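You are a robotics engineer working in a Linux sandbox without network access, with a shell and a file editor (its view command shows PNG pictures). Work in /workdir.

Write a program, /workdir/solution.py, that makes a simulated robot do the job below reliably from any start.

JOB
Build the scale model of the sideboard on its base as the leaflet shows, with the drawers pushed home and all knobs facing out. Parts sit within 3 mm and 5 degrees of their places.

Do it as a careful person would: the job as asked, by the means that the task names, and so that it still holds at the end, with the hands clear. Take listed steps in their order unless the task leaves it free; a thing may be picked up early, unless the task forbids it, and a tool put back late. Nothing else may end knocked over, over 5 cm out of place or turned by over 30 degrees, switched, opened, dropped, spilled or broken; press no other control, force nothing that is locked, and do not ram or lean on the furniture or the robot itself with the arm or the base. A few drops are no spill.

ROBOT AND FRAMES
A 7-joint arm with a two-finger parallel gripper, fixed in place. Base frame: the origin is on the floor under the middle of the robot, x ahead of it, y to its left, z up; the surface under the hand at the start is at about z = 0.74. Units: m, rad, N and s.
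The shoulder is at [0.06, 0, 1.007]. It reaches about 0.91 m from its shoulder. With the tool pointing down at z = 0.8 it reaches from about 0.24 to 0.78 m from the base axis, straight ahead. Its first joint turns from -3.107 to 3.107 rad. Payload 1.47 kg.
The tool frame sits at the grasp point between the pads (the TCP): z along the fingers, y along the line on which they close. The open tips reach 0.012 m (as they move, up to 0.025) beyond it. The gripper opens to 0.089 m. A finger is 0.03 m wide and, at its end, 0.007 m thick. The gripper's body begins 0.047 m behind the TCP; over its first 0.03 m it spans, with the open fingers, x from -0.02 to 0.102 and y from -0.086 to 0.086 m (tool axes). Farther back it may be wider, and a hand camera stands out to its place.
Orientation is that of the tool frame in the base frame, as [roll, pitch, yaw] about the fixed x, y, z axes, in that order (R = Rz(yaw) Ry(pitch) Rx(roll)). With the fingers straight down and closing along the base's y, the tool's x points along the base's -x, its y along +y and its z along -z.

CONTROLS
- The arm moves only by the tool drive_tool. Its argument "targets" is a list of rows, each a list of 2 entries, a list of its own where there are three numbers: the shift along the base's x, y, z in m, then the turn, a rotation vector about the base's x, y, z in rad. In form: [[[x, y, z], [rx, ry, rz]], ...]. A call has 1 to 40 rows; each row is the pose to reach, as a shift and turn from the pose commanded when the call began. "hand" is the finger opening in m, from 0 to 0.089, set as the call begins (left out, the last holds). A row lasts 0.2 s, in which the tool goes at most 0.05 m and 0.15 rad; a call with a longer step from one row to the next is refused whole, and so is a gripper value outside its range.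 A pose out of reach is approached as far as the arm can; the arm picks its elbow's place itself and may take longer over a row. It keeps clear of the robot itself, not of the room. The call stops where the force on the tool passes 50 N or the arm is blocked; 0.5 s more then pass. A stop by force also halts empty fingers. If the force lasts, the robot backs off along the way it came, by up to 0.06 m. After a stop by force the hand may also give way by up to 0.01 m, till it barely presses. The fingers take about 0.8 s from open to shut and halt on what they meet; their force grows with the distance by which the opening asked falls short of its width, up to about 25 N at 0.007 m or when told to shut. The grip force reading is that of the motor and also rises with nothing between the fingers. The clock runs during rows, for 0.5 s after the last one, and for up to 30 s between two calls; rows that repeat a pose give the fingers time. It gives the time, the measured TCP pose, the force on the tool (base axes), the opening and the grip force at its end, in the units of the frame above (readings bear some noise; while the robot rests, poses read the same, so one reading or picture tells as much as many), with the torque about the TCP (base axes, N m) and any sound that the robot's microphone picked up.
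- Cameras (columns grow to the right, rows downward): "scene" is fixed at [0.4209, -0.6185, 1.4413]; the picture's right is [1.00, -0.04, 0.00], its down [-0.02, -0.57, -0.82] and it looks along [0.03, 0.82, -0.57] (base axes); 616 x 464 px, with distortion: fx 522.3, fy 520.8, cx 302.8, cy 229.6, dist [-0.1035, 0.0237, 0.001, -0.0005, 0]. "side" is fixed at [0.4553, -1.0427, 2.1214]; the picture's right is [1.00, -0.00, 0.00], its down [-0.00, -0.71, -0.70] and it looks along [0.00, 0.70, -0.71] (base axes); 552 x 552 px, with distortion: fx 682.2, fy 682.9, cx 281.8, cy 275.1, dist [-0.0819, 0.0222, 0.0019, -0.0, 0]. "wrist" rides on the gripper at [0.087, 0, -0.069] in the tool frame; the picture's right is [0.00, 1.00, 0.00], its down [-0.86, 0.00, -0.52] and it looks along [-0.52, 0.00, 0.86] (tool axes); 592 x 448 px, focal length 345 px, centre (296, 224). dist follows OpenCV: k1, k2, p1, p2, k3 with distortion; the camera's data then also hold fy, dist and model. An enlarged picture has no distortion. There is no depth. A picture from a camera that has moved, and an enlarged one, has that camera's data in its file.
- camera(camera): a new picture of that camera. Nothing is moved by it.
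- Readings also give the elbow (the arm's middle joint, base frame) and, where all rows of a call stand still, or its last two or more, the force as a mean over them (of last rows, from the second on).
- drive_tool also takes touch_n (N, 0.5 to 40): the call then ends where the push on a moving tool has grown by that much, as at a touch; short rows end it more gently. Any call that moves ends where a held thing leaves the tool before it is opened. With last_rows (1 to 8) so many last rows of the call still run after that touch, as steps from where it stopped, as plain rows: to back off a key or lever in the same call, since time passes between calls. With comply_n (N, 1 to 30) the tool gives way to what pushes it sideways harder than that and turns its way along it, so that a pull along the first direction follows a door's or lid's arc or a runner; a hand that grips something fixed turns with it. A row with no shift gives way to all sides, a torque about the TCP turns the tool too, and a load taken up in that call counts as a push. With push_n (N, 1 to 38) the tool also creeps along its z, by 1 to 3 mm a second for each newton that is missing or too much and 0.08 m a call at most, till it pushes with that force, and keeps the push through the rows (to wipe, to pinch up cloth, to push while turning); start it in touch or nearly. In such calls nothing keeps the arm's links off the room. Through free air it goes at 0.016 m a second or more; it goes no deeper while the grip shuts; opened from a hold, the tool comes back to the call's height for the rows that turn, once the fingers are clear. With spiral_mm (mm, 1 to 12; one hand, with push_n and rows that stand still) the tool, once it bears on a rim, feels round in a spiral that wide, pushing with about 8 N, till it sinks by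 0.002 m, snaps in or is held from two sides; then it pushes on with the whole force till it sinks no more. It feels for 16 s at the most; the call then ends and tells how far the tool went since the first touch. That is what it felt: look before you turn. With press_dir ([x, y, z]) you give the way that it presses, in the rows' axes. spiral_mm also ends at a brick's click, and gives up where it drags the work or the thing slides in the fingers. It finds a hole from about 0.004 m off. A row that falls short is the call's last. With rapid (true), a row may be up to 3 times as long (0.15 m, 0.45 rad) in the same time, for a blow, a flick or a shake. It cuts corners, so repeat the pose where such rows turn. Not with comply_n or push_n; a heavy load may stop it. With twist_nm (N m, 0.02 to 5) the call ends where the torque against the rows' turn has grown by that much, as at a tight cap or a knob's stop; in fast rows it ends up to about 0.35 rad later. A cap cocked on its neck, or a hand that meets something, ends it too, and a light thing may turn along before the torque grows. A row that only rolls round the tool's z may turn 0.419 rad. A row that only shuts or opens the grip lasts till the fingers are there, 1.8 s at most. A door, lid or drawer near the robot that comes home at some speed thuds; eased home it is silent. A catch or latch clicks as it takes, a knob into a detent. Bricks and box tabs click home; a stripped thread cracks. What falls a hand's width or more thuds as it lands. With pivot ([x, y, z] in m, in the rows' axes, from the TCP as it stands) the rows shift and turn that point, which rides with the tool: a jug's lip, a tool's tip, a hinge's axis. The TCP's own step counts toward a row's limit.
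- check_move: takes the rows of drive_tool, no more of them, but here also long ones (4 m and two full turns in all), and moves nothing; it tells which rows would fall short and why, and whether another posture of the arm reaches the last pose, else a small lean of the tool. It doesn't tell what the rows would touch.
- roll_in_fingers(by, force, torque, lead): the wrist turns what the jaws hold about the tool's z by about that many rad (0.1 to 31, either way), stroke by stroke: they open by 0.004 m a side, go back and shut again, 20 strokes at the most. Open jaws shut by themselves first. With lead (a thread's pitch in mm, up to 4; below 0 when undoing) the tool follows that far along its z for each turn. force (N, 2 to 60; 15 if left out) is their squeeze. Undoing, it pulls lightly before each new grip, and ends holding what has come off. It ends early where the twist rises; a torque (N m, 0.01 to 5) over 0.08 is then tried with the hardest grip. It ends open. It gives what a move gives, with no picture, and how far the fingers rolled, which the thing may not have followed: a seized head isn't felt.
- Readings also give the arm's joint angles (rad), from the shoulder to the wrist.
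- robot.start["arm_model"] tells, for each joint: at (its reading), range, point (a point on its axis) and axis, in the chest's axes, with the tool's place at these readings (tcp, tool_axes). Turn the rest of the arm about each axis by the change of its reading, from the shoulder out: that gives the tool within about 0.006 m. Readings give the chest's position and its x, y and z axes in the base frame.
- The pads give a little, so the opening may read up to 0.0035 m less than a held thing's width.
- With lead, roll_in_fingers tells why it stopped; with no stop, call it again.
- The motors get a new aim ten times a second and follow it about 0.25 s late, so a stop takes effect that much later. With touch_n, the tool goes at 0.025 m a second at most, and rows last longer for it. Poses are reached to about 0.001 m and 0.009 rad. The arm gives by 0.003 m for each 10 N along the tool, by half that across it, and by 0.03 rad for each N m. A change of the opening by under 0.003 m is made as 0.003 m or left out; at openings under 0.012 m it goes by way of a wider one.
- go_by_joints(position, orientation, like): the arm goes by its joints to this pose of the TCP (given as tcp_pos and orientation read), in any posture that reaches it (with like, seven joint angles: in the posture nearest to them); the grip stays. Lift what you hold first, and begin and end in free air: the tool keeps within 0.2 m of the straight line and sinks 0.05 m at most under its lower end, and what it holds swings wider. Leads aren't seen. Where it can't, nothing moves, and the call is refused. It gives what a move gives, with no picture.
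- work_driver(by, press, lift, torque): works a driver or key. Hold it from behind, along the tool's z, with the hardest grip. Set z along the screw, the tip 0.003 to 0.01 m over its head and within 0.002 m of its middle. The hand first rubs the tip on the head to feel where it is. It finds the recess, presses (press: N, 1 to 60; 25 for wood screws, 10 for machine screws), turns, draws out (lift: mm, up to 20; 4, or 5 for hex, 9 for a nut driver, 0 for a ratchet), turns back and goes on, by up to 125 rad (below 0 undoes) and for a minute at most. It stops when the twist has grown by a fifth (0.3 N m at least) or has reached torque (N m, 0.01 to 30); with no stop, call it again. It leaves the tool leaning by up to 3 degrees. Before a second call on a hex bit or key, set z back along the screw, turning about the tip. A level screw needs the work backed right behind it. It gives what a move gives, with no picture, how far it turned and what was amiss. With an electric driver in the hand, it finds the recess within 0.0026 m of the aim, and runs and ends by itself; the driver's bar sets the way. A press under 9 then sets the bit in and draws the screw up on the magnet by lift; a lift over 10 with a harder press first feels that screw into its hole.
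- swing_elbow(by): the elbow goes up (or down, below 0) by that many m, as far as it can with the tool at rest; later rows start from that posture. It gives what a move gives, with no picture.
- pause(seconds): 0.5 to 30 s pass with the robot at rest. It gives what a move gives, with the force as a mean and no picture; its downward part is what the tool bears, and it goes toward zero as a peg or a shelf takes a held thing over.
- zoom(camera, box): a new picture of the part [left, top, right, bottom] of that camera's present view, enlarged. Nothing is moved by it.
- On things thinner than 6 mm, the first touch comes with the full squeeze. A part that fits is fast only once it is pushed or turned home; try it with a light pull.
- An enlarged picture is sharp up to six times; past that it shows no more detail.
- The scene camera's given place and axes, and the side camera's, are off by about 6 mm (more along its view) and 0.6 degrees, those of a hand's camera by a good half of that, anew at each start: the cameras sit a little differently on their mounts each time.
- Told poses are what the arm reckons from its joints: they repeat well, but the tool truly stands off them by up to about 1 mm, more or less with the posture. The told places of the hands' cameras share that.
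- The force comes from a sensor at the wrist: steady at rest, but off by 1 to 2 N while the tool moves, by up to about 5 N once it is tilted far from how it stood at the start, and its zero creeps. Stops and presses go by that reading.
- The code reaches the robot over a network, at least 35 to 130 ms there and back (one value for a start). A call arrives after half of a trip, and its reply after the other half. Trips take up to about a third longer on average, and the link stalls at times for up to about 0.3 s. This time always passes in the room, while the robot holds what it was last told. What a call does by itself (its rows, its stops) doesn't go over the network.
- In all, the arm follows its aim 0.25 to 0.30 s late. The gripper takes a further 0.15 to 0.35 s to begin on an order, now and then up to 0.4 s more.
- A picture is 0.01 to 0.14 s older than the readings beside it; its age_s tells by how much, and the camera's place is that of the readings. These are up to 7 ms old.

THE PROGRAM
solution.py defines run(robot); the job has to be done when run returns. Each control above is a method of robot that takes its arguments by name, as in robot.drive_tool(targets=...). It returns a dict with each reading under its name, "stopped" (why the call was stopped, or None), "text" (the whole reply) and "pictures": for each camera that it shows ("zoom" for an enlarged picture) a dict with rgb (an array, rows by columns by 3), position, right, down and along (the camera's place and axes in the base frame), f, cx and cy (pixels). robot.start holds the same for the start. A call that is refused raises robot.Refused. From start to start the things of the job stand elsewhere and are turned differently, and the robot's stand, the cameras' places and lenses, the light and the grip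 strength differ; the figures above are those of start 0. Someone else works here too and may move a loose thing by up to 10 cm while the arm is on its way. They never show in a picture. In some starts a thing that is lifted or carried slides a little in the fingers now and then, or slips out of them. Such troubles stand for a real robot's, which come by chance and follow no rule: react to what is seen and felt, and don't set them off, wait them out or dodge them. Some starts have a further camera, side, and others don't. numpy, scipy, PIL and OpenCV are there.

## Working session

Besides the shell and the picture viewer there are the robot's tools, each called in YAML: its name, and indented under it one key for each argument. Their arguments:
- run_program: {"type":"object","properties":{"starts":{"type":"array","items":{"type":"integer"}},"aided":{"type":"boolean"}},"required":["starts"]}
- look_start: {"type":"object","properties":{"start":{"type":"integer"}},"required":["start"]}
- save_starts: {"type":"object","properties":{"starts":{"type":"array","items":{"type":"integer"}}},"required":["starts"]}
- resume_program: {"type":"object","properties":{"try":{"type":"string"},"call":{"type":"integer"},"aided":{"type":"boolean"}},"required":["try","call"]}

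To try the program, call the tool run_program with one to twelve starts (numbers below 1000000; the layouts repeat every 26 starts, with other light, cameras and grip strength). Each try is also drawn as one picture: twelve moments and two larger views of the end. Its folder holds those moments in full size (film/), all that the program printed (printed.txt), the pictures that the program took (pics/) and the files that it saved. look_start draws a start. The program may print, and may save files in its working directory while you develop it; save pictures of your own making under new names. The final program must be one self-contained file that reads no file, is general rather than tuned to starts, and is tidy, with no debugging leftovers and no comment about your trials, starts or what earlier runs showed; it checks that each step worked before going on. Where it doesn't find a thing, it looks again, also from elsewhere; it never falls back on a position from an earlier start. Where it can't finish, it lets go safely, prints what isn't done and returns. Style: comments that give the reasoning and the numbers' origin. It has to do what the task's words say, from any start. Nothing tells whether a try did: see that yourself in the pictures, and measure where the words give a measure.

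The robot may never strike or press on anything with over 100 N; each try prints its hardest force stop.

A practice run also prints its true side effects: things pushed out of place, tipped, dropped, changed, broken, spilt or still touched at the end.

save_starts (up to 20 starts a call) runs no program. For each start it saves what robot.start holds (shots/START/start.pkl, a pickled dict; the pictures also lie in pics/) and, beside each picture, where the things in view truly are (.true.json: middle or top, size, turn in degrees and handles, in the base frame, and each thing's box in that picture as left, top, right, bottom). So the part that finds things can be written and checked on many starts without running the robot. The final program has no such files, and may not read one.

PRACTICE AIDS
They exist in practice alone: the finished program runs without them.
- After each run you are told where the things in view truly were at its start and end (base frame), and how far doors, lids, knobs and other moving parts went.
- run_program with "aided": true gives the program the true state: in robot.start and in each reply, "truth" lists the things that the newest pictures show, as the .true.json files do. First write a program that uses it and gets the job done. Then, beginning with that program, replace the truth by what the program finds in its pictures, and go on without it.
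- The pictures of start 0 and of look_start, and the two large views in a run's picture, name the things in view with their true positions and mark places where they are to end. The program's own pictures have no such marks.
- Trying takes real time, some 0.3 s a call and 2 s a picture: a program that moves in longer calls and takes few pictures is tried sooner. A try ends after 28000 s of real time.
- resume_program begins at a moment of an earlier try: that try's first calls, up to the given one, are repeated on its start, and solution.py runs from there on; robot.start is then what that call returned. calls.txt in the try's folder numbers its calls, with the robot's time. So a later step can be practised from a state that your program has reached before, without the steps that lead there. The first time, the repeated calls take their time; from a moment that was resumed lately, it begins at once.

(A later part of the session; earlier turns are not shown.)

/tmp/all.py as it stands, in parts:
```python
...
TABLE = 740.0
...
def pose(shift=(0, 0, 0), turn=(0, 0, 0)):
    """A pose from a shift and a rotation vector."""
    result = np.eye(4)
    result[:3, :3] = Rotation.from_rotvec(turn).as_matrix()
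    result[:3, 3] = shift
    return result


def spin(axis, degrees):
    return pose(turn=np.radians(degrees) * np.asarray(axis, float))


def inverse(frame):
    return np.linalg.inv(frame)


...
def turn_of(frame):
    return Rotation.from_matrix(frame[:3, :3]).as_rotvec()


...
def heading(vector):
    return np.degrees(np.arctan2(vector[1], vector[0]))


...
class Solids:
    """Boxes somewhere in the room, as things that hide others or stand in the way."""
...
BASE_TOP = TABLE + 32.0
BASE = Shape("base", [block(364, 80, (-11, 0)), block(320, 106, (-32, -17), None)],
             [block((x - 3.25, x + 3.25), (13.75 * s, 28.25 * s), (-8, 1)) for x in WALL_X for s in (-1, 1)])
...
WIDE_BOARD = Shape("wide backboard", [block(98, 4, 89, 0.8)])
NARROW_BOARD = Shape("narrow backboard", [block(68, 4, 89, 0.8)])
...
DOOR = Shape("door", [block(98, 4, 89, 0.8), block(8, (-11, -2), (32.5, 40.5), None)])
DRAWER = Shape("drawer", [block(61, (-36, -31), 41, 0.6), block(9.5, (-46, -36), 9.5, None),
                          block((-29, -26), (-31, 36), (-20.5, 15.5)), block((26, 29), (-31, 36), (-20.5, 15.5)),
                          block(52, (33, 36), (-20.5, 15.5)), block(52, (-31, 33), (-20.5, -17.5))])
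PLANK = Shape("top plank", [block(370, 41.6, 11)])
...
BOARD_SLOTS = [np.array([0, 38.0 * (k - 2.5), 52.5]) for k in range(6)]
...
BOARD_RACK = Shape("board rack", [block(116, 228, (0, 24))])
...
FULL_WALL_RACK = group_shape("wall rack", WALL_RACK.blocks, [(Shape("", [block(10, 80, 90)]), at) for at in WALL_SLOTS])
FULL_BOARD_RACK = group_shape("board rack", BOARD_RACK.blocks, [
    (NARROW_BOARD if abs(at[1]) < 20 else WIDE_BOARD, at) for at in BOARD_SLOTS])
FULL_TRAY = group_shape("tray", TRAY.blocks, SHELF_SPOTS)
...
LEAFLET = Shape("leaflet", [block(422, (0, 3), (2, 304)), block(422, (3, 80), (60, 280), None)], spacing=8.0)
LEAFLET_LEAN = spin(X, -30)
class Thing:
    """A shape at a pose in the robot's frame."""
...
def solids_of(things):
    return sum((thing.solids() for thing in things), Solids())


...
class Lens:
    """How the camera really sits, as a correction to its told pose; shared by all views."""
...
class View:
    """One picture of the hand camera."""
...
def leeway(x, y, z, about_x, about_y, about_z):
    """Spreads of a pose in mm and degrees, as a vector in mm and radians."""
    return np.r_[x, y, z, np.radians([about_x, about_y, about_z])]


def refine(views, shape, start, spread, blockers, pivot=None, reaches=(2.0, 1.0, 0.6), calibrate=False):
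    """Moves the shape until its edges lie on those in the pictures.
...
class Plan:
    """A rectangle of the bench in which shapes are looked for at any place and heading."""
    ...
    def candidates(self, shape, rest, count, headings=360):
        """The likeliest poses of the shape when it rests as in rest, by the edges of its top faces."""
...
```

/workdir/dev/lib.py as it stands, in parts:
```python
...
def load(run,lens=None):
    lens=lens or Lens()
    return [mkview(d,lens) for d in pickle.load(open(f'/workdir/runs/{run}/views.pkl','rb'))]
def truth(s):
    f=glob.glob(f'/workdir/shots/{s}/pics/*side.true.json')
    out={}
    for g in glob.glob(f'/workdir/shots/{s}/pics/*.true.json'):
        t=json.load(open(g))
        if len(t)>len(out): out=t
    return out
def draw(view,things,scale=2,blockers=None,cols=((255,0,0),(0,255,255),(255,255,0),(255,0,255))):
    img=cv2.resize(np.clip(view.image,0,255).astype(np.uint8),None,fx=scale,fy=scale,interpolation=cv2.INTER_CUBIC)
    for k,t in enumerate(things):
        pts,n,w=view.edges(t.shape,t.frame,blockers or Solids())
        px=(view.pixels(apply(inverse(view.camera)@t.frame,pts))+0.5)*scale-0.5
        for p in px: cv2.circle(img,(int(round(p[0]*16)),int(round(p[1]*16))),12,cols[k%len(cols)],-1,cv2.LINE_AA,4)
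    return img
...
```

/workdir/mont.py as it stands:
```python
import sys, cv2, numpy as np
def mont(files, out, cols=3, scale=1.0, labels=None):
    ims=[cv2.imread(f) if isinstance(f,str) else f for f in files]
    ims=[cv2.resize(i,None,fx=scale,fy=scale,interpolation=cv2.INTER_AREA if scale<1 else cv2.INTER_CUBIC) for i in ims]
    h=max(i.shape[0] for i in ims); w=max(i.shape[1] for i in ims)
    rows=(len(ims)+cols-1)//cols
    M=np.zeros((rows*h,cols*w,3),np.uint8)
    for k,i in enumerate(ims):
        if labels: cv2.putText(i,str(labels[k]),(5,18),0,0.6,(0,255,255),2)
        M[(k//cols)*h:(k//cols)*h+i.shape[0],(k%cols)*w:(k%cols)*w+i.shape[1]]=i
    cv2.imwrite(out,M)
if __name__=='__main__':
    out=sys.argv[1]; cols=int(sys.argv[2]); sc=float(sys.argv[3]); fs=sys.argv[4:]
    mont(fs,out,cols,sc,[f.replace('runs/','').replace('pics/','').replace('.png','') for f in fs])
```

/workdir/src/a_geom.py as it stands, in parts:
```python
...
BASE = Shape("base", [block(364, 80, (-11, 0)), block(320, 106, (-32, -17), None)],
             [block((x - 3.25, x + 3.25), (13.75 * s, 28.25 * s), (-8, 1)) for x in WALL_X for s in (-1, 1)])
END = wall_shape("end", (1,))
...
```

View /workdir/v/a.png

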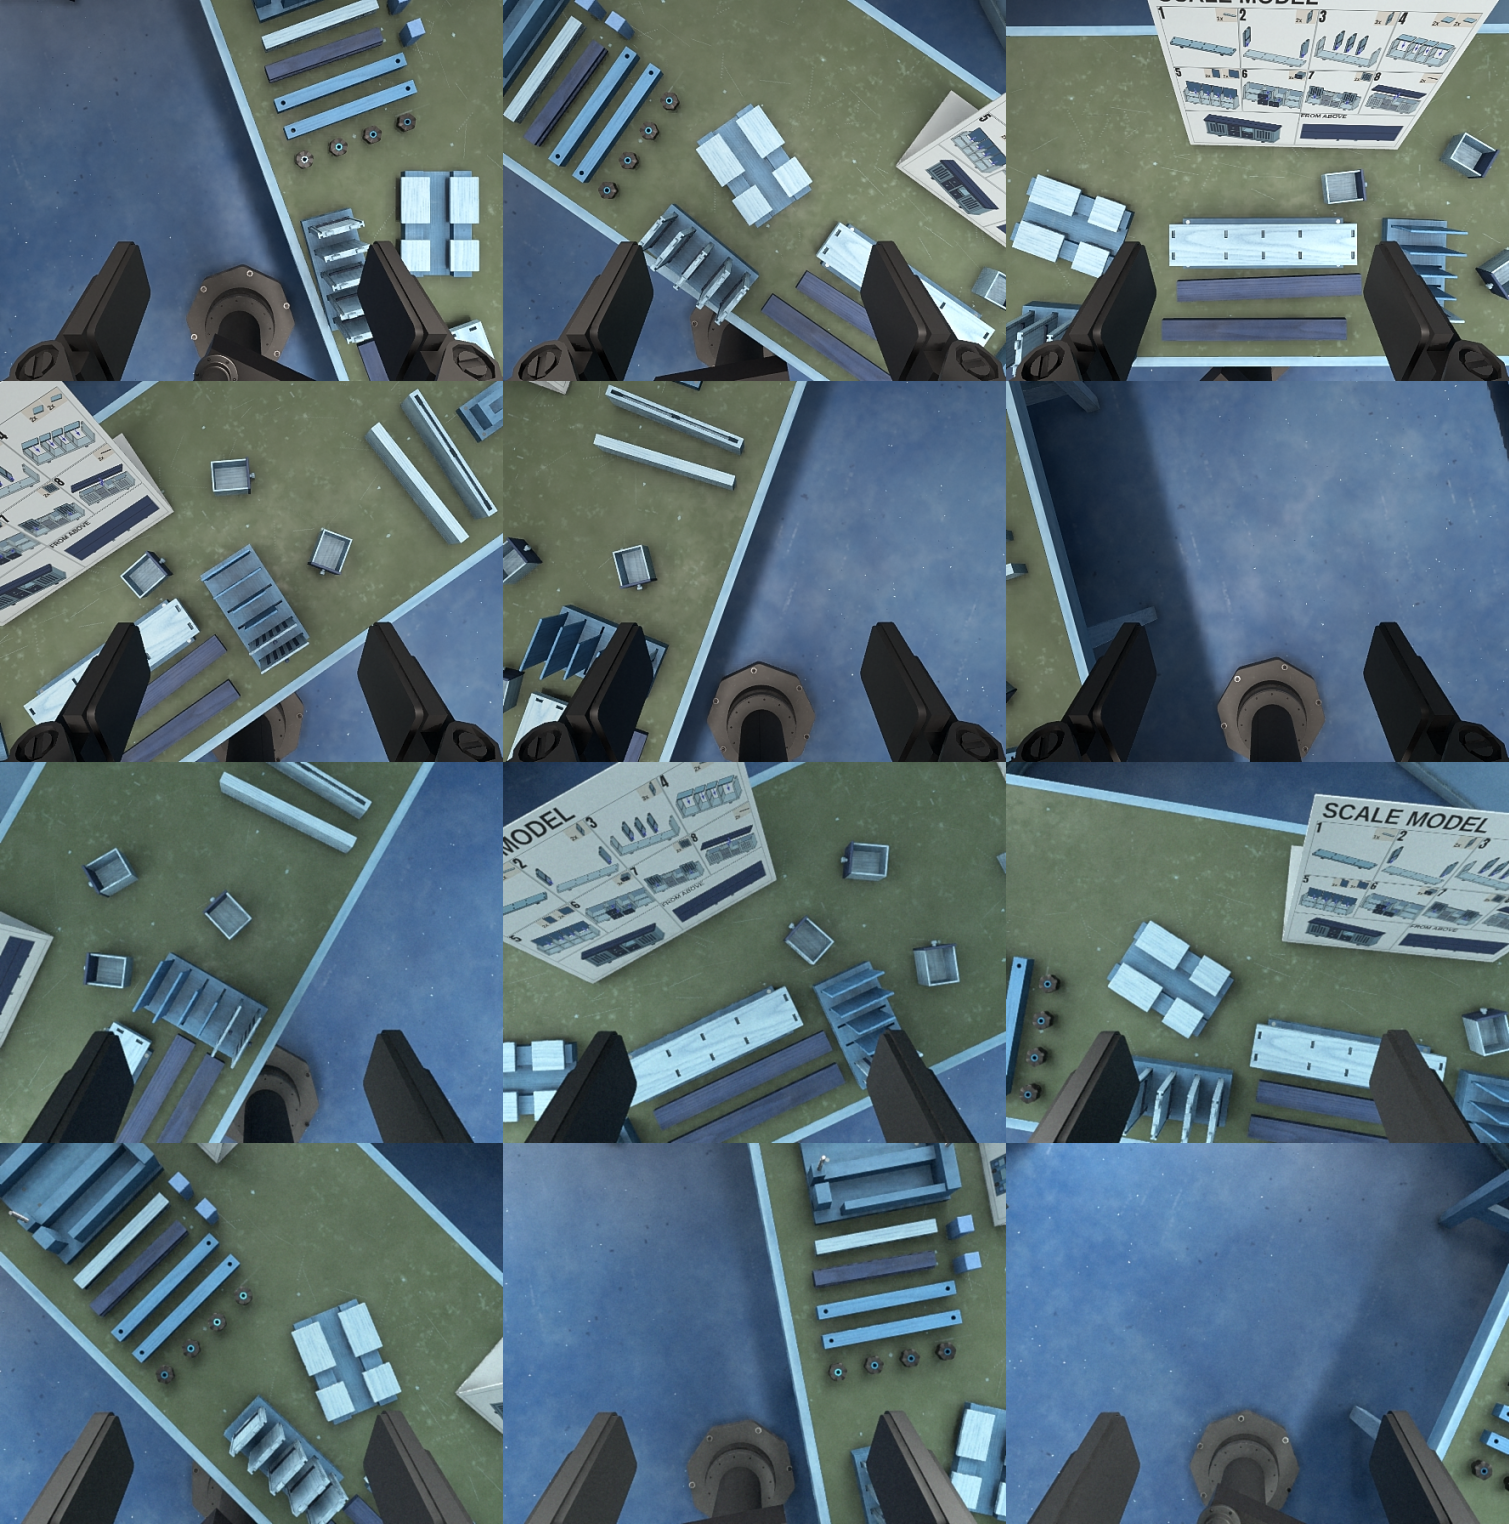

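```bash
cd /workdir && sed -i 's/ims=\[cv2.imread(f) if isinstance(f,str) else f for f in files\]/ims=[cv2.imread(f) if isinstance(f,str) else np.ascontiguousarray(f[...,::-1]) for f in files]/' mont.py && cat > dev/t1.py <<'EOF'
from dev.lib import *
for s in [0,1,2,3,4,5,6,7,8,9,11]:
    V=load(f'007_start{s}')
    t=time.time()
    plan=Plan(V,np.eye(4),(-200,900),(-700,900))
    c=plan.candidates(BASE,pose((0,0,BASE_TOP)),5,180)
    t1=time.time()-t
    fits=[refine(V,BASE,f,leeway(8,8,3,0.3,0.3,2),Solids(),reaches=(6,3,2)) for f in c]
    print(s,'%.1f %.1f'%(t1,time.time()-t),[(ps(f.frame),round(f.score,2),round(f.shown)) for f in fits[:3]])
EOF
python3 -m dev.t1
```

```text
0 5.6 5.9 [('(414.9 340.9 766.5 | 0.0 0.3 135.1)', np.float64(0.79), 236), ('(459.0 298.2 772.9 | -0.0 0.0 134.7)', np.float64(0.49), 209), ('(358.2 252.7 770.7 | -0.0 0.0 135.4)', np.float64(0.52), 199)]
1 5.5 5.8 [('(407.7 416.7 771.7 | 0.0 -0.3 135.7)', np.float64(0.66), 230), ('(433.8 390.4 770.0 | 0.0 0.1 135.7)', np.float64(0.41), 252), ('(484.5 342.0 774.0 | 0.0 0.0 135.5)', np.float64(0.36), 228)]
2 5.6 5.8 [('(441.7 303.0 772.6 | -0.0 0.1 135.1)', np.float64(0.72), 207), ('(358.7 233.6 771.6 | -0.0 -0.0 136.9)', np.float64(0.55), 202), ('(469.1 275.9 772.6 | -0.0 -0.0 135.1)', np.float64(0.58), 194)]
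3 5.5 5.7 [('(473.1 -96.5 773.4 | 0.0 -0.0 90.4)', np.float64(0.71), 172), ('(473.7 -142.5 774.2 | 0.1 -0.0 90.4)', np.float64(0.54), 200), ('(474.2 576.2 774.2 | 0.1 0.3 -0.0)', np.float64(0.45), 247)]
4 5.5 5.8 [('(519.5 238.5 773.8 | -0.0 -0.1 135.0)', np.float64(0.83), 180), ('(546.8 211.1 774.1 | -0.0 -0.0 135.0)', np.float64(0.6), 192), ('(633.5 124.5 774.0 | 0.0 -0.1 135.1)', np.float64(0.56), 241)]
5 5.5 5.7 [('(489.6 -1.4 772.3 | 0.0 -0.1 89.8)', np.float64(0.84), 176), ('(489.5 57.2 771.3 | 0.0 -0.1 89.8)', np.float64(0.55), 206), ('(489.5 70.6 771.2 | 0.0 -0.0 89.8)', np.float64(0.52), 215)]
6 5.7 6.0 [('(412.0 342.4 769.8 | 0.0 -0.4 135.0)', np.float64(0.73), 233), ('(434.4 318.9 767.1 | 0.0 0.0 134.9)', np.float64(0.51), 218), ('(369.1 385.5 770.0 | 0.0 0.1 135.4)', np.float64(0.41), 213)]
7 5.6 5.8 [('(515.7 239.5 775.3 | 0.1 0.0 135.3)', np.float64(0.87), 181), ('(402.2 187.0 772.7 | 0.0 0.0 133.3)', np.float64(0.63), 184), ('(411.7 176.6 772.2 | 0.0 0.0 133.3)', np.float64(0.65), 183)]
8 5.7 6.0 [('(488.8 271.7 769.2 | 0.0 -0.1 134.7)', np.float64(0.96), 185), ('(513.6 246.7 768.8 | 0.1 -0.1 134.7)', np.float64(0.76), 179), ('(567.9 191.7 769.1 | 0.0 0.0 134.6)', np.float64(0.68), 220)]
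9 5.7 6.0 [('(415.4 340.9 773.8 | 0.0 0.3 134.9)', np.float64(0.67), 235), ('(367.1 388.2 772.0 | 0.0 -0.0 135.1)', np.float64(0.41), 214), ('(272.7 233.8 772.2 | 0.0 0.0 135.1)', np.float64(0.42), 270)]
11 5.2 5.4 [('(483.4 -102.1 773.0 | 0.0 -0.0 89.6)', np.float64(0.82), 168), ('(482.8 -152.2 772.1 | 0.0 -0.0 89.6)', np.float64(0.52), 206), ('(483.7 -20.2 772.3 | 0.0 0.0 89.6)', np.float64(0.53), 166)]
```

```bash
cd /workdir && cat > dev/t2.py <<'EOF'
from dev.lib import *
for r in ['003','004','005','006']:
    L=pickle.load(open(f'runs/{r}_start0/log.pkl','rb'))
    print(r,[(i,e[0]) for i,e in enumerate(L)])
e=L[0]; print({k:(v if k!='rgb' else v.shape) for k,v in e[1].items()})
EOF
python3 -m dev.t2
```

```text
003 [(0, 'rack_top'), (1, 'rack_topz'), (2, 'base'), (3, 'basez'), (4, 'base2'), (5, 'base2z'), (6, 'leaf'), (7, 'leafz')]
004 [(0, 'leaf'), (1, 'leafz'), (2, 'leafz'), (3, 'leafz'), (4, 'leafz'), (5, 'leafz'), (6, 'leafz'), (7, 'leafz'), (8, 'leafz'), (9, 'leafz'), (10, 'leafz'), (11, 'leafz'), (12, 'leafz'), (13, 'base'), (14, 'basez'), (15, 'base'), (16, 'basez'), (17, 'base'), (18, 'basez'), (19, 'base'), (20, 'basez'), (21, 'base'), (22, 'basez'), (23, 'base'), (24, 'basez'), (25, 'base'), (26, 'basez'), (27, 'base'), (28, 'basez')]
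005 [(0, 'basez'), (1, 'basez'), (2, 'basez'), (3, 'basez'), (4, 'basez'), (5, 'basez'), (6, 'mortz'), (7, 'mortz'), (8, 'basesidez'), (9, 'wtopz'), (10, 'wtopz'), (11, 'wsidez'), (12, 'wsidez'), (13, 'wsidez'), (14, 'etopz'), (15, 'wfrontz'), (16, 'stopz'), (17, 'ssidez'), (18, 'ktopz'), (19, 'doorz'), (20, 'ksidez'), (21, 'dtopz'), (22, 'dsidez')]
006 [(0, 'g0.089'), (1, 'w0.089'), (2, 'g0.056'), (3, 'w0.056'), (4, 'g0.04'), (5, 'w0.04'), (6, 'g0.01'), (7, 'w0.01'), (8, 'g0'), (9, 'w0'), (10, 'gside'), (11, 'plank'), (12, 'plank held'), (13, 'plank up'), (14, 'under'), (15, 'under'), (16, 'under')]
{'position': array([ 0.4209, -0.6185,  1.4413]), 'right': array([ 0.9991, -0.0414,  0.    ]), 'down': array([-0.0234, -0.5657, -0.8243]), 'along': array([ 0.0341,  0.8236, -0.5662]), 'f': 2065.3, 'cx': 278.9, 'cy': 225.6, 'age_s': 0.013, 'rgb': (462, 616, 3)}
```

```bash
cd /workdir && cat > dev/t2.py <<'EOF'
from dev.lib import *
L=pickle.load(open(f'runs/005_start0/log.pkl','rb'))
L4=pickle.load(open(f'runs/004_start0/log.pkl','rb'))
print(np.load('dev/X0.npy'))
for name,idx,use in (('005',range(0,9),L),('004',range(13,29),L4),('005 6',range(0,6),L)):
  for withsurvey in (0,1):
    lens=Lens()
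    V=[View(use[i][1],lens,89.) for i in idx]
    if withsurvey: V+=load('007_start0',lens)
    f=pose((414.9,340.9,772))@spin(Z,-44.9)
    t=time.time()
    fit=refine(V,BASE,f,leeway(8,8,3,0.05,0.05,2),Solids(),reaches=(8,5,3,2,1,0.6),calibrate=True)
    print(name,withsurvey,ps(fit.frame),round(fit.score,2),round(fit.shown),lens.offset[:3,3].round(2),(1000*turn_of(lens.offset)).round(1),round(time.time()-t,1))
mont([draw(v,[Thing(BASE,fit.frame)]) for v in V[:6]],'v/a.png',3,0.5)
EOF
python3 -m dev.t2
```

```text
[-0.0007401   0.00035225 -0.00607385  0.00021488 -0.0021271   0.00543229]
005 0 (414.0 342.3 772.0 | -0.0 -0.0 -44.9) 1.0 318 [-0.64  0.24 -6.67] [-0.5 -2.6  2.1] 0.2
005 1 (414.1 342.4 771.8 | 0.0 -0.0 -44.9) 0.97 545 [-0.74  0.26 -6.05] [ 0.1 -2.2  2.2] 0.4
004 0 (414.3 342.5 772.0 | -0.0 -0.0 -44.8) 0.99 799 [-1.24  0.93 -6.54] [ 1.9 -0.5 -0. ] 0.4
004 1 (414.3 342.4 772.0 | 0.0 -0.0 -44.9) 0.98 1019 [-0.97  0.89 -6.56] [ 1.8 -1.3  2.4] 0.5
005 6 0 (414.0 342.3 771.8 | -0.0 0.0 -44.8) 1.0 230 [-0.67  0.49 -6.52] [ 0.  -2.7  0.6] 0.1
005 6 1 (414.0 342.3 771.7 | -0.0 -0.0 -44.9) 0.96 453 [-0.77  0.69 -6.11] [ 0.8 -2.3  2.2] 0.2
```

View /workdir/v/a.png

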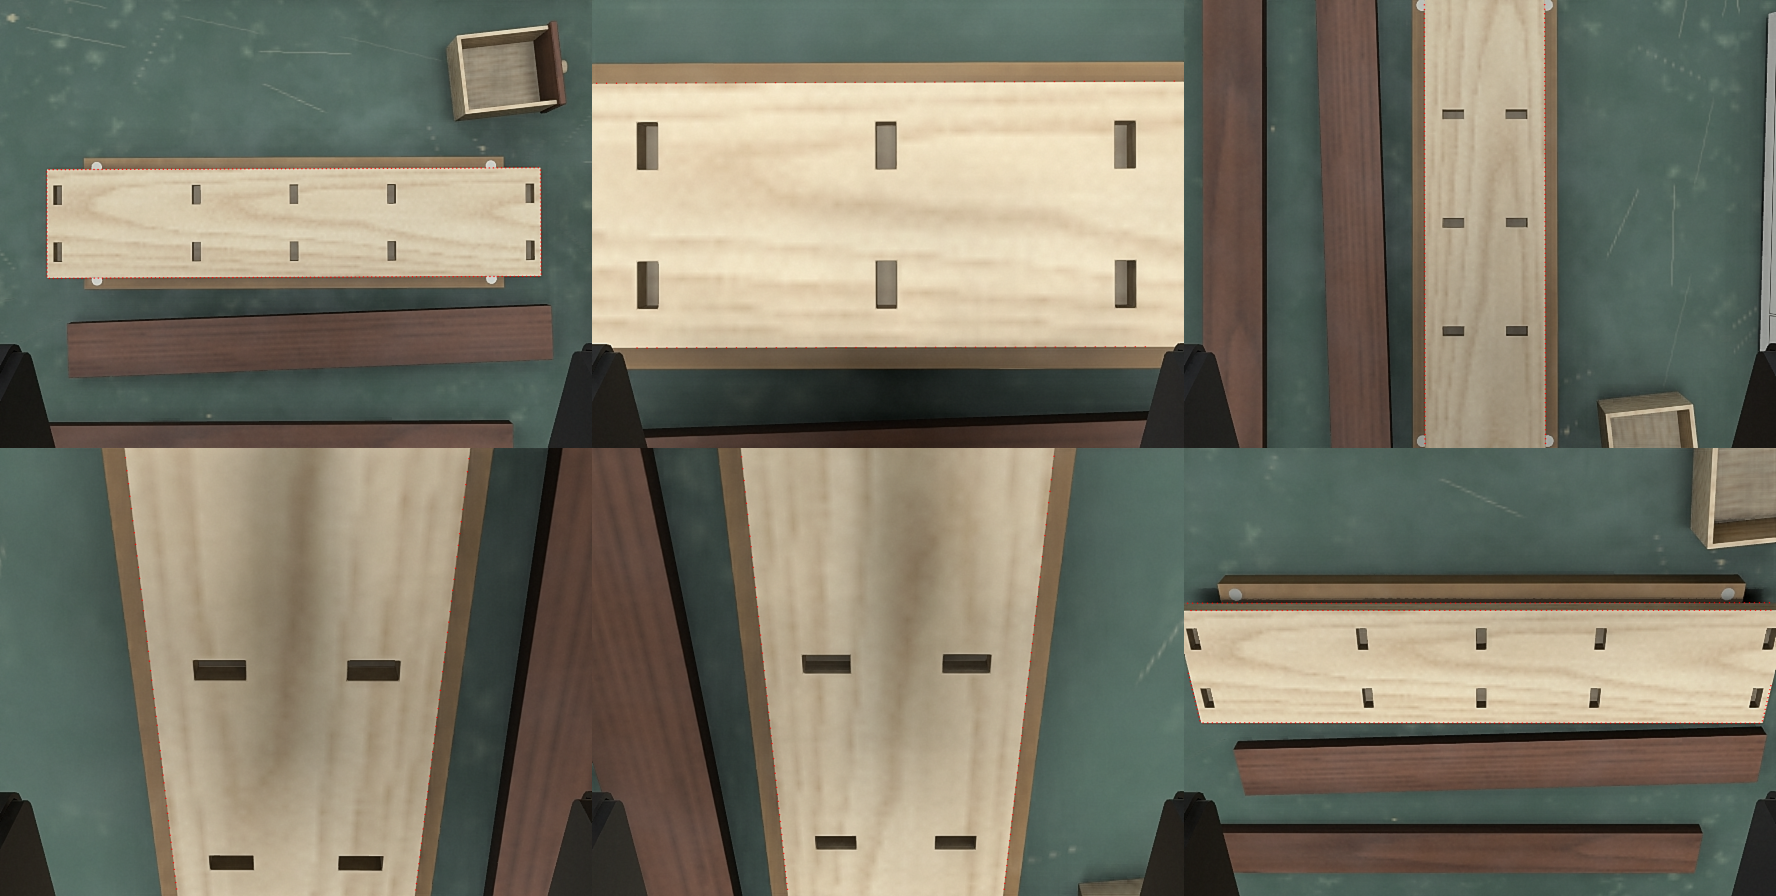

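```bash
cd /workdir && sed -i 's/(13.75 \* s, 28.25 \* s), (-8, 1))/(13.75 * s, 28.25 * s), (-8, 0))/' src/a_geom.py && python3 -m dev.t2 && python3 -m dev.t1 | cut -c1-200
```

```text
[-0.0007401   0.00035225 -0.00607385  0.00021488 -0.0021271   0.00543229]
005 0 (414.2 342.2 772.1 | 0.0 -0.0 -45.0) 0.98 940 [-0.82  0.25 -6.55] [-0.2 -2.2  2.2] 0.2
005 1 (414.3 342.3 771.8 | 0.0 -0.0 -45.0) 0.96 1383 [-1.06  0.23 -6.1 ] [ 0.2 -1.4  2.2] 0.4
004 0 (414.3 342.4 772.1 | -0.0 -0.0 -44.8) 1.0 2426 [-1.14  0.9  -6.45] [ 1.9 -0.7 -0.4] 0.5
004 1 (414.3 342.3 772.1 | 0.0 -0.0 -44.9) 0.99 2861 [-0.94  0.83 -6.46] [ 1.7 -1.4  2.1] 0.7
005 6 0 (414.4 342.1 771.8 | -0.0 0.0 -44.5) 1.0 748 [-0.67  0.32 -6.1 ] [ 0.1 -1.9 -4.2] 0.2
005 6 1 (414.5 342.2 771.7 | -0.0 -0.0 -44.9) 0.98 1189 [-0.82  0.36 -5.89] [ 0.4 -1.5  2.4] 0.3
0 5.3 5.7 [('(415.4 341.1 766.3 | -0.0 0.2 135.2)', np.float64(0.81), 480), ('(461.4 295.7 771.1 | 0.0 -0.0 134.8)', np.float64(0.33), 462), ('(365.6 392.1 771.1 | -0.0 -0.1 135.0)', np.float64(0.32),
1 5.7 6.0 [('(407.5 416.9 772.1 | 0.0 -0.4 135.6)', np.float64(0.72), 563), ('(433.9 391.0 772.1 | 0.0 0.1 135.5)', np.float64(0.21), 597), ('(458.8 366.9 772.3 | 0.0 0.1 135.7)', np.float64(0.3), 591
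2 5.4 5.7 [('(441.6 303.1 772.2 | -0.0 0.3 135.1)', np.float64(0.74), 434), ('(358.7 233.6 771.3 | -0.0 -0.0 136.8)', np.float64(0.29), 464), ('(393.3 201.3 772.3 | 0.0 -0.0 137.2)', np.float64(0.34),
3 5.1 5.4 [('(474.8 -95.8 778.4 | 0.1 0.0 90.3)', np.float64(0.82), 347), ('(473.8 -142.5 774.3 | 0.1 0.0 90.4)', np.float64(0.33), 415), ('(474.4 -29.9 778.3 | 0.1 0.1 90.4)', np.float64(0.45), 373)]
4 5.2 5.5 [('(519.5 238.3 771.2 | 0.0 0.0 135.2)', np.float64(0.87), 466), ('(549.0 208.9 774.1 | -0.0 -0.1 135.0)', np.float64(0.27), 500), ('(468.1 289.0 771.5 | 0.0 -0.1 135.0)', np.float64(0.48), 
5 5.2 5.5 [('(488.7 -0.3 767.7 | 0.1 0.1 89.8)', np.float64(0.91), 387), ('(489.1 72.1 768.8 | 0.1 -0.0 89.8)', np.float64(0.46), 445), ('(489.1 66.0 769.4 | 0.1 -0.1 89.8)', np.float64(0.37), 437)]
6 5.4 5.7 [('(411.9 342.7 769.7 | -0.0 -0.5 134.8)', np.float64(0.78), 463), ('(360.9 394.0 770.4 | 0.0 0.0 135.4)', np.float64(0.37), 457), ('(436.9 318.1 772.3 | 0.0 0.1 135.3)', np.float64(0.29), 4
7 5.0 5.2 [('(516.3 239.3 777.9 | 0.0 -0.0 135.3)', np.float64(0.88), 463), ('(401.7 187.9 773.6 | -0.0 -0.0 133.2)', np.float64(0.33), 433), ('(411.9 176.6 772.6 | 0.0 0.1 133.3)', np.float64(0.34), 
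8 5.9 6.2 [('(488.6 272.0 768.9 | 0.0 -0.2 134.7)', np.float64(0.97), 446), ('(513.6 246.8 768.9 | 0.1 -0.1 134.7)', np.float64(0.37), 452), ('(437.6 323.4 768.7 | 0.0 -0.0 134.7)', np.float64(0.43), 
9 5.5 5.9 [('(415.3 340.6 772.7 | 0.0 0.4 135.0)', np.float64(0.77), 470), ('(364.8 391.5 773.4 | 0.0 -0.1 134.8)', np.float64(0.33), 463), ('(466.2 289.4 772.5 | 0.0 -0.0 134.9)', np.float64(0.31), 4
11 5.7 6.0 [('(483.5 -102.5 772.6 | 0.1 0.1 89.6)', np.float64(0.92), 364), ('(483.9 -30.7 772.5 | 0.1 0.0 89.6)', np.float64(0.54), 370), ('(483.5 -54.1 772.3 | 0.0 0.0 89.6)', np.float64(0.26), 345)
```

```bash
cd /workdir && cat > dev/t3.py <<'EOF'
from dev.lib import *
ims=[]
for s in [int(a) for a in sys.argv[1:]]:
    V=load(f'007_start{s}')
    t=time.time()
    plan=Plan(V,np.eye(4),(0,800),(-500,700))
    c=plan.candidates(BASE,pose((0,0,BASE_TOP)),3,180)
    fit=max([refine(V,BASE,f,leeway(8,8,3,0.3,0.3,2),Solids(),reaches=(6,3,2)) for f in c],key=lambda f:f.score)
    B=pose((*fit.frame[:2,3],BASE_TOP))@spin(Z,heading(fit.frame[:3,0]))
    if B[:2,1]@B[:2,3]<0: B=B@spin(Z,180)
    fit=refine(V,BASE,B,leeway(8,8,0.3,0.05,0.05,2),Solids(),reaches=(6,4,3,2,1.5),calibrate=True); B=fit.frame
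    lens=V[0].lens
    print('start',s,ps(B),round(fit.score,2),lens.offset[:3,3].round(1),(1000*turn_of(lens.offset)).round(1),round(time.time()-t,1))
    plan=Plan(V,B,(-650,800),(-300,450))
    found=[Thing(BASE,B)]
    T=pose((0,0,TABLE))
    for shape,rest,n,hd in ((LEAFLET,T@LEAFLET_LEAN,4,360),(FULL_WALL_RACK,T,4,180),(FULL_BOARD_RACK,T,4,180),(FULL_TRAY,T,4,360),(PLANK,pose((0,0,TABLE+5.5)),8,180),(DRAWER,pose((0,0,TABLE+20.5)),10,360)):
        t=time.time()
        c=plan.candidates(shape,rest,n,hd)
        t1=time.time()-t
        fits=[refine(V,shape,f,leeway(8,8,0.5,0.2,0.2,4),solids_of(found),reaches=(6,3,2)) for f in c]
        fits.sort(key=lambda f:-f.score)
        print('  ',shape.name,'%.1f %.1f'%(t1,time.time()-t),' '.join('%s %.2f %d;'%(np.r_[(inverse(B)@f.frame)[:2,3],heading((inverse(B)@f.frame)[:3,0])].round().astype(int),f.score,f.shown) for f in fits[:6]))
        for f in fits[:{'top plank':2,'drawer':3}.get(shape.name,1)]: found.append(Thing(shape,f.frame))
    for v in V[1:5] if B[1,3]>100 and V[0].told[1,3]<0 else V[1:4]: ims.append(draw(v,found,2,solids_of(found)))
mont(ims,'v/a.png',2,0.75)
EOF
python3 -m dev.t3 0
```

```text
start 0 (414.4 342.8 772.0 | 0.0 0.0 -44.9) 0.96 [-0.3  0.8 -6.5] [ 2.  -2.6  2.2] 3.1
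   leaflet 9.4 9.5 [ 550 -118 -180] 0.35 64; [ 556 -118 -180] 0.34 63; [ 540 -118 -180] 0.32 64; [ 533 -118 -180] 0.32 64;
   wall rack 4.8 5.0 [-366 -177  175] 0.76 403; [-320 -181  175] 0.58 409; [-412 -174  175] 0.58 406; [306 -62  88] 0.39 366;
   board rack 4.5 4.7 [298 -62 178] 0.89 406; [ 296 -100  178] 0.71 343; [299 -24 178] 0.65 458; [-381 -183   87] 0.41 410;
   tray 8.7 8.9 [-383   37  -20] 0.93 464; [-355   26  160] 0.60 458; [-416  -54  -20] 0.56 361; [-350  127  -20] 0.54 465;
   top plank 3.5 3.9 [ 11 -91   2] 0.95 188; [ -17 -175    0] 0.89 266; [ 52 -89   2] 0.81 161; [ -66 -175    0] 0.79 208; [  50 -131    2] 0.61 181; [  11 -132    2] 0.56 212;
   drawer 2.2 2.6 [480 -61 -56] 0.97 317; [159 112  96] 0.97 360; [ 407  172 -121] 0.83 323; [ 316 -145  -92] 0.72 46; [-297 -178  174] 0.71 60; [-347 -189  175] 0.64 101;
```

View /workdir/v/a.png

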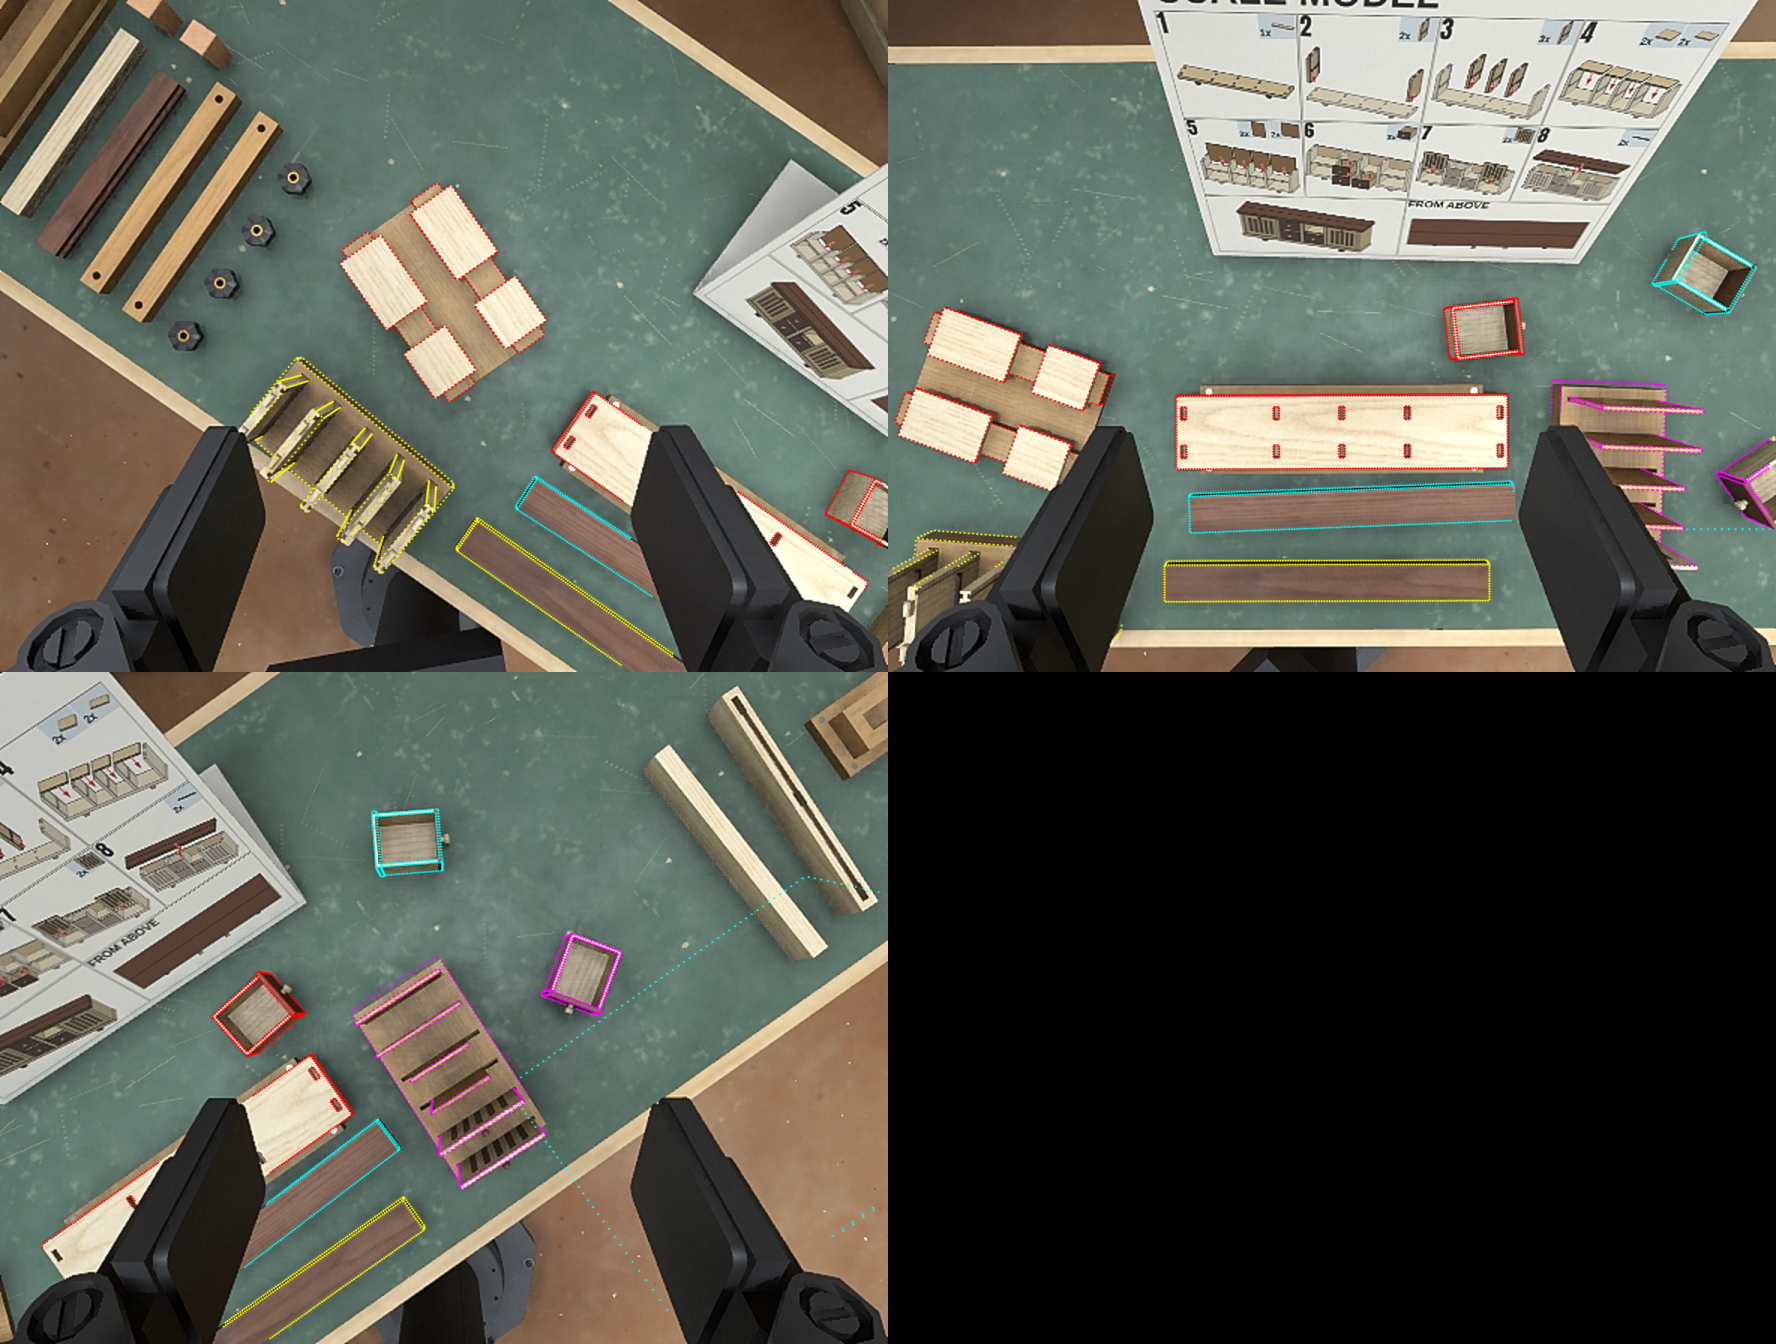

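```bash
cd /workdir && cat > dev/t4.py <<'EOF'
from dev.lib import *
L=pickle.load(open(f'runs/005_start0/log.pkl','rb'))
lens=Lens(); lens.offset=pose((-1.0,0.4,-6.1),(0.0005,-0.0014,0.0022))
V=[View(e[1],lens,89.) for e in L]
B=pose((414.3,342.3,772))@spin(Z,-45)
T=pose((0,0,TABLE-772))
rack=B@pose((298,-62,0))@spin(Z,-2)@T
S=load('007_start0',lens)
f=refine(S+V[18:21],FULL_BOARD_RACK,rack,leeway(5,5,.3,.2,.2,2),Solids(),reaches=(5,3,2,1)); rack=f.frame; print(ps(rack),f.score)
things=[Thing(BOARD_RACK,rack)]+[Thing(s,rack@pose(at)) for s,at in zip((DOOR,DOOR,NARROW_BOARD,NARROW_BOARD,WIDE_BOARD,WIDE_BOARD),BOARD_SLOTS)]
for t in things[1:]:
    f=refine(V[18:21],t.shape,t.frame,leeway(2,2,1,3,1,2),solids_of(o for o in things if o is not t),pivot=t.frame,reaches=(3,2,1,.6)); t.frame=f.frame
    print(t.shape.name,ps(inverse(rack)@t.frame),round(f.score,2),round(f.shown))
ims=[draw(v,things,1.5,solids_of(things)) for v in V[18:21]]
d=Thing(DRAWER,B@pose((159,112,TABLE+20.5-772))@spin(Z,96))
f=refine(V[21:23],DRAWER,d.frame,leeway(3,3,.5,.3,.3,2),Solids(),reaches=(3,2,1,.6)); d.frame=f.frame; print(ps(f.frame),f.score)
ims+=[draw(v,[d],1.5) for v in V[21:23]]
mont(ims,'v/a.png',2,1)
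for s in range(13):
    t=truth(s)['things']; print(s,[(x['name'][6:9],x['tilt']) for x in t if x.get('tilt')])
EOF
python3 -m dev.t4
```

```text
(580.3 87.7 740.2 | -0.1 -0.0 -47.4) 0.8395518870453329
door (0.0 -95.0 52.5 | 0.0 0.0 0.1) 0.91 146
door (0.0 -57.1 52.7 | 0.1 -0.1 0.0) 0.94 123
narrow backboard (-0.0 -19.1 52.4 | 0.0 -0.1 -0.1) 0.91 78
narrow backboard (0.1 18.9 52.4 | 0.0 0.2 0.1) 0.89 42
wide backboard (0.0 57.4 52.1 | 0.5 0.1 -0.1) 0.82 51
wide backboard (0.2 95.9 52.2 | 1.1 -0.1 -0.0) 0.92 45
(605.9 309.1 760.5 | 0.0 0.0 51.0) 0.0
0 [('end', 3), ('end', 3)]
1 [('end', 3), ('end', 3)]
2 [('end', 3), ('end', 3)]
3 [('end', 3), ('end', 3)]
4 [('end', 3), ('end', 3)]
5 [('end', 3), ('end', 3)]
6 [('end', 3), ('end', 3)]
7 [('end', 3), ('end', 3)]
8 [('end', 3), ('end', 3)]
9 [('end', 3), ('end', 3)]
10 [('end', 3), ('end', 3)]
11 [('end', 3), ('end', 3)]
12 [('end', 3), ('end', 3)]
```

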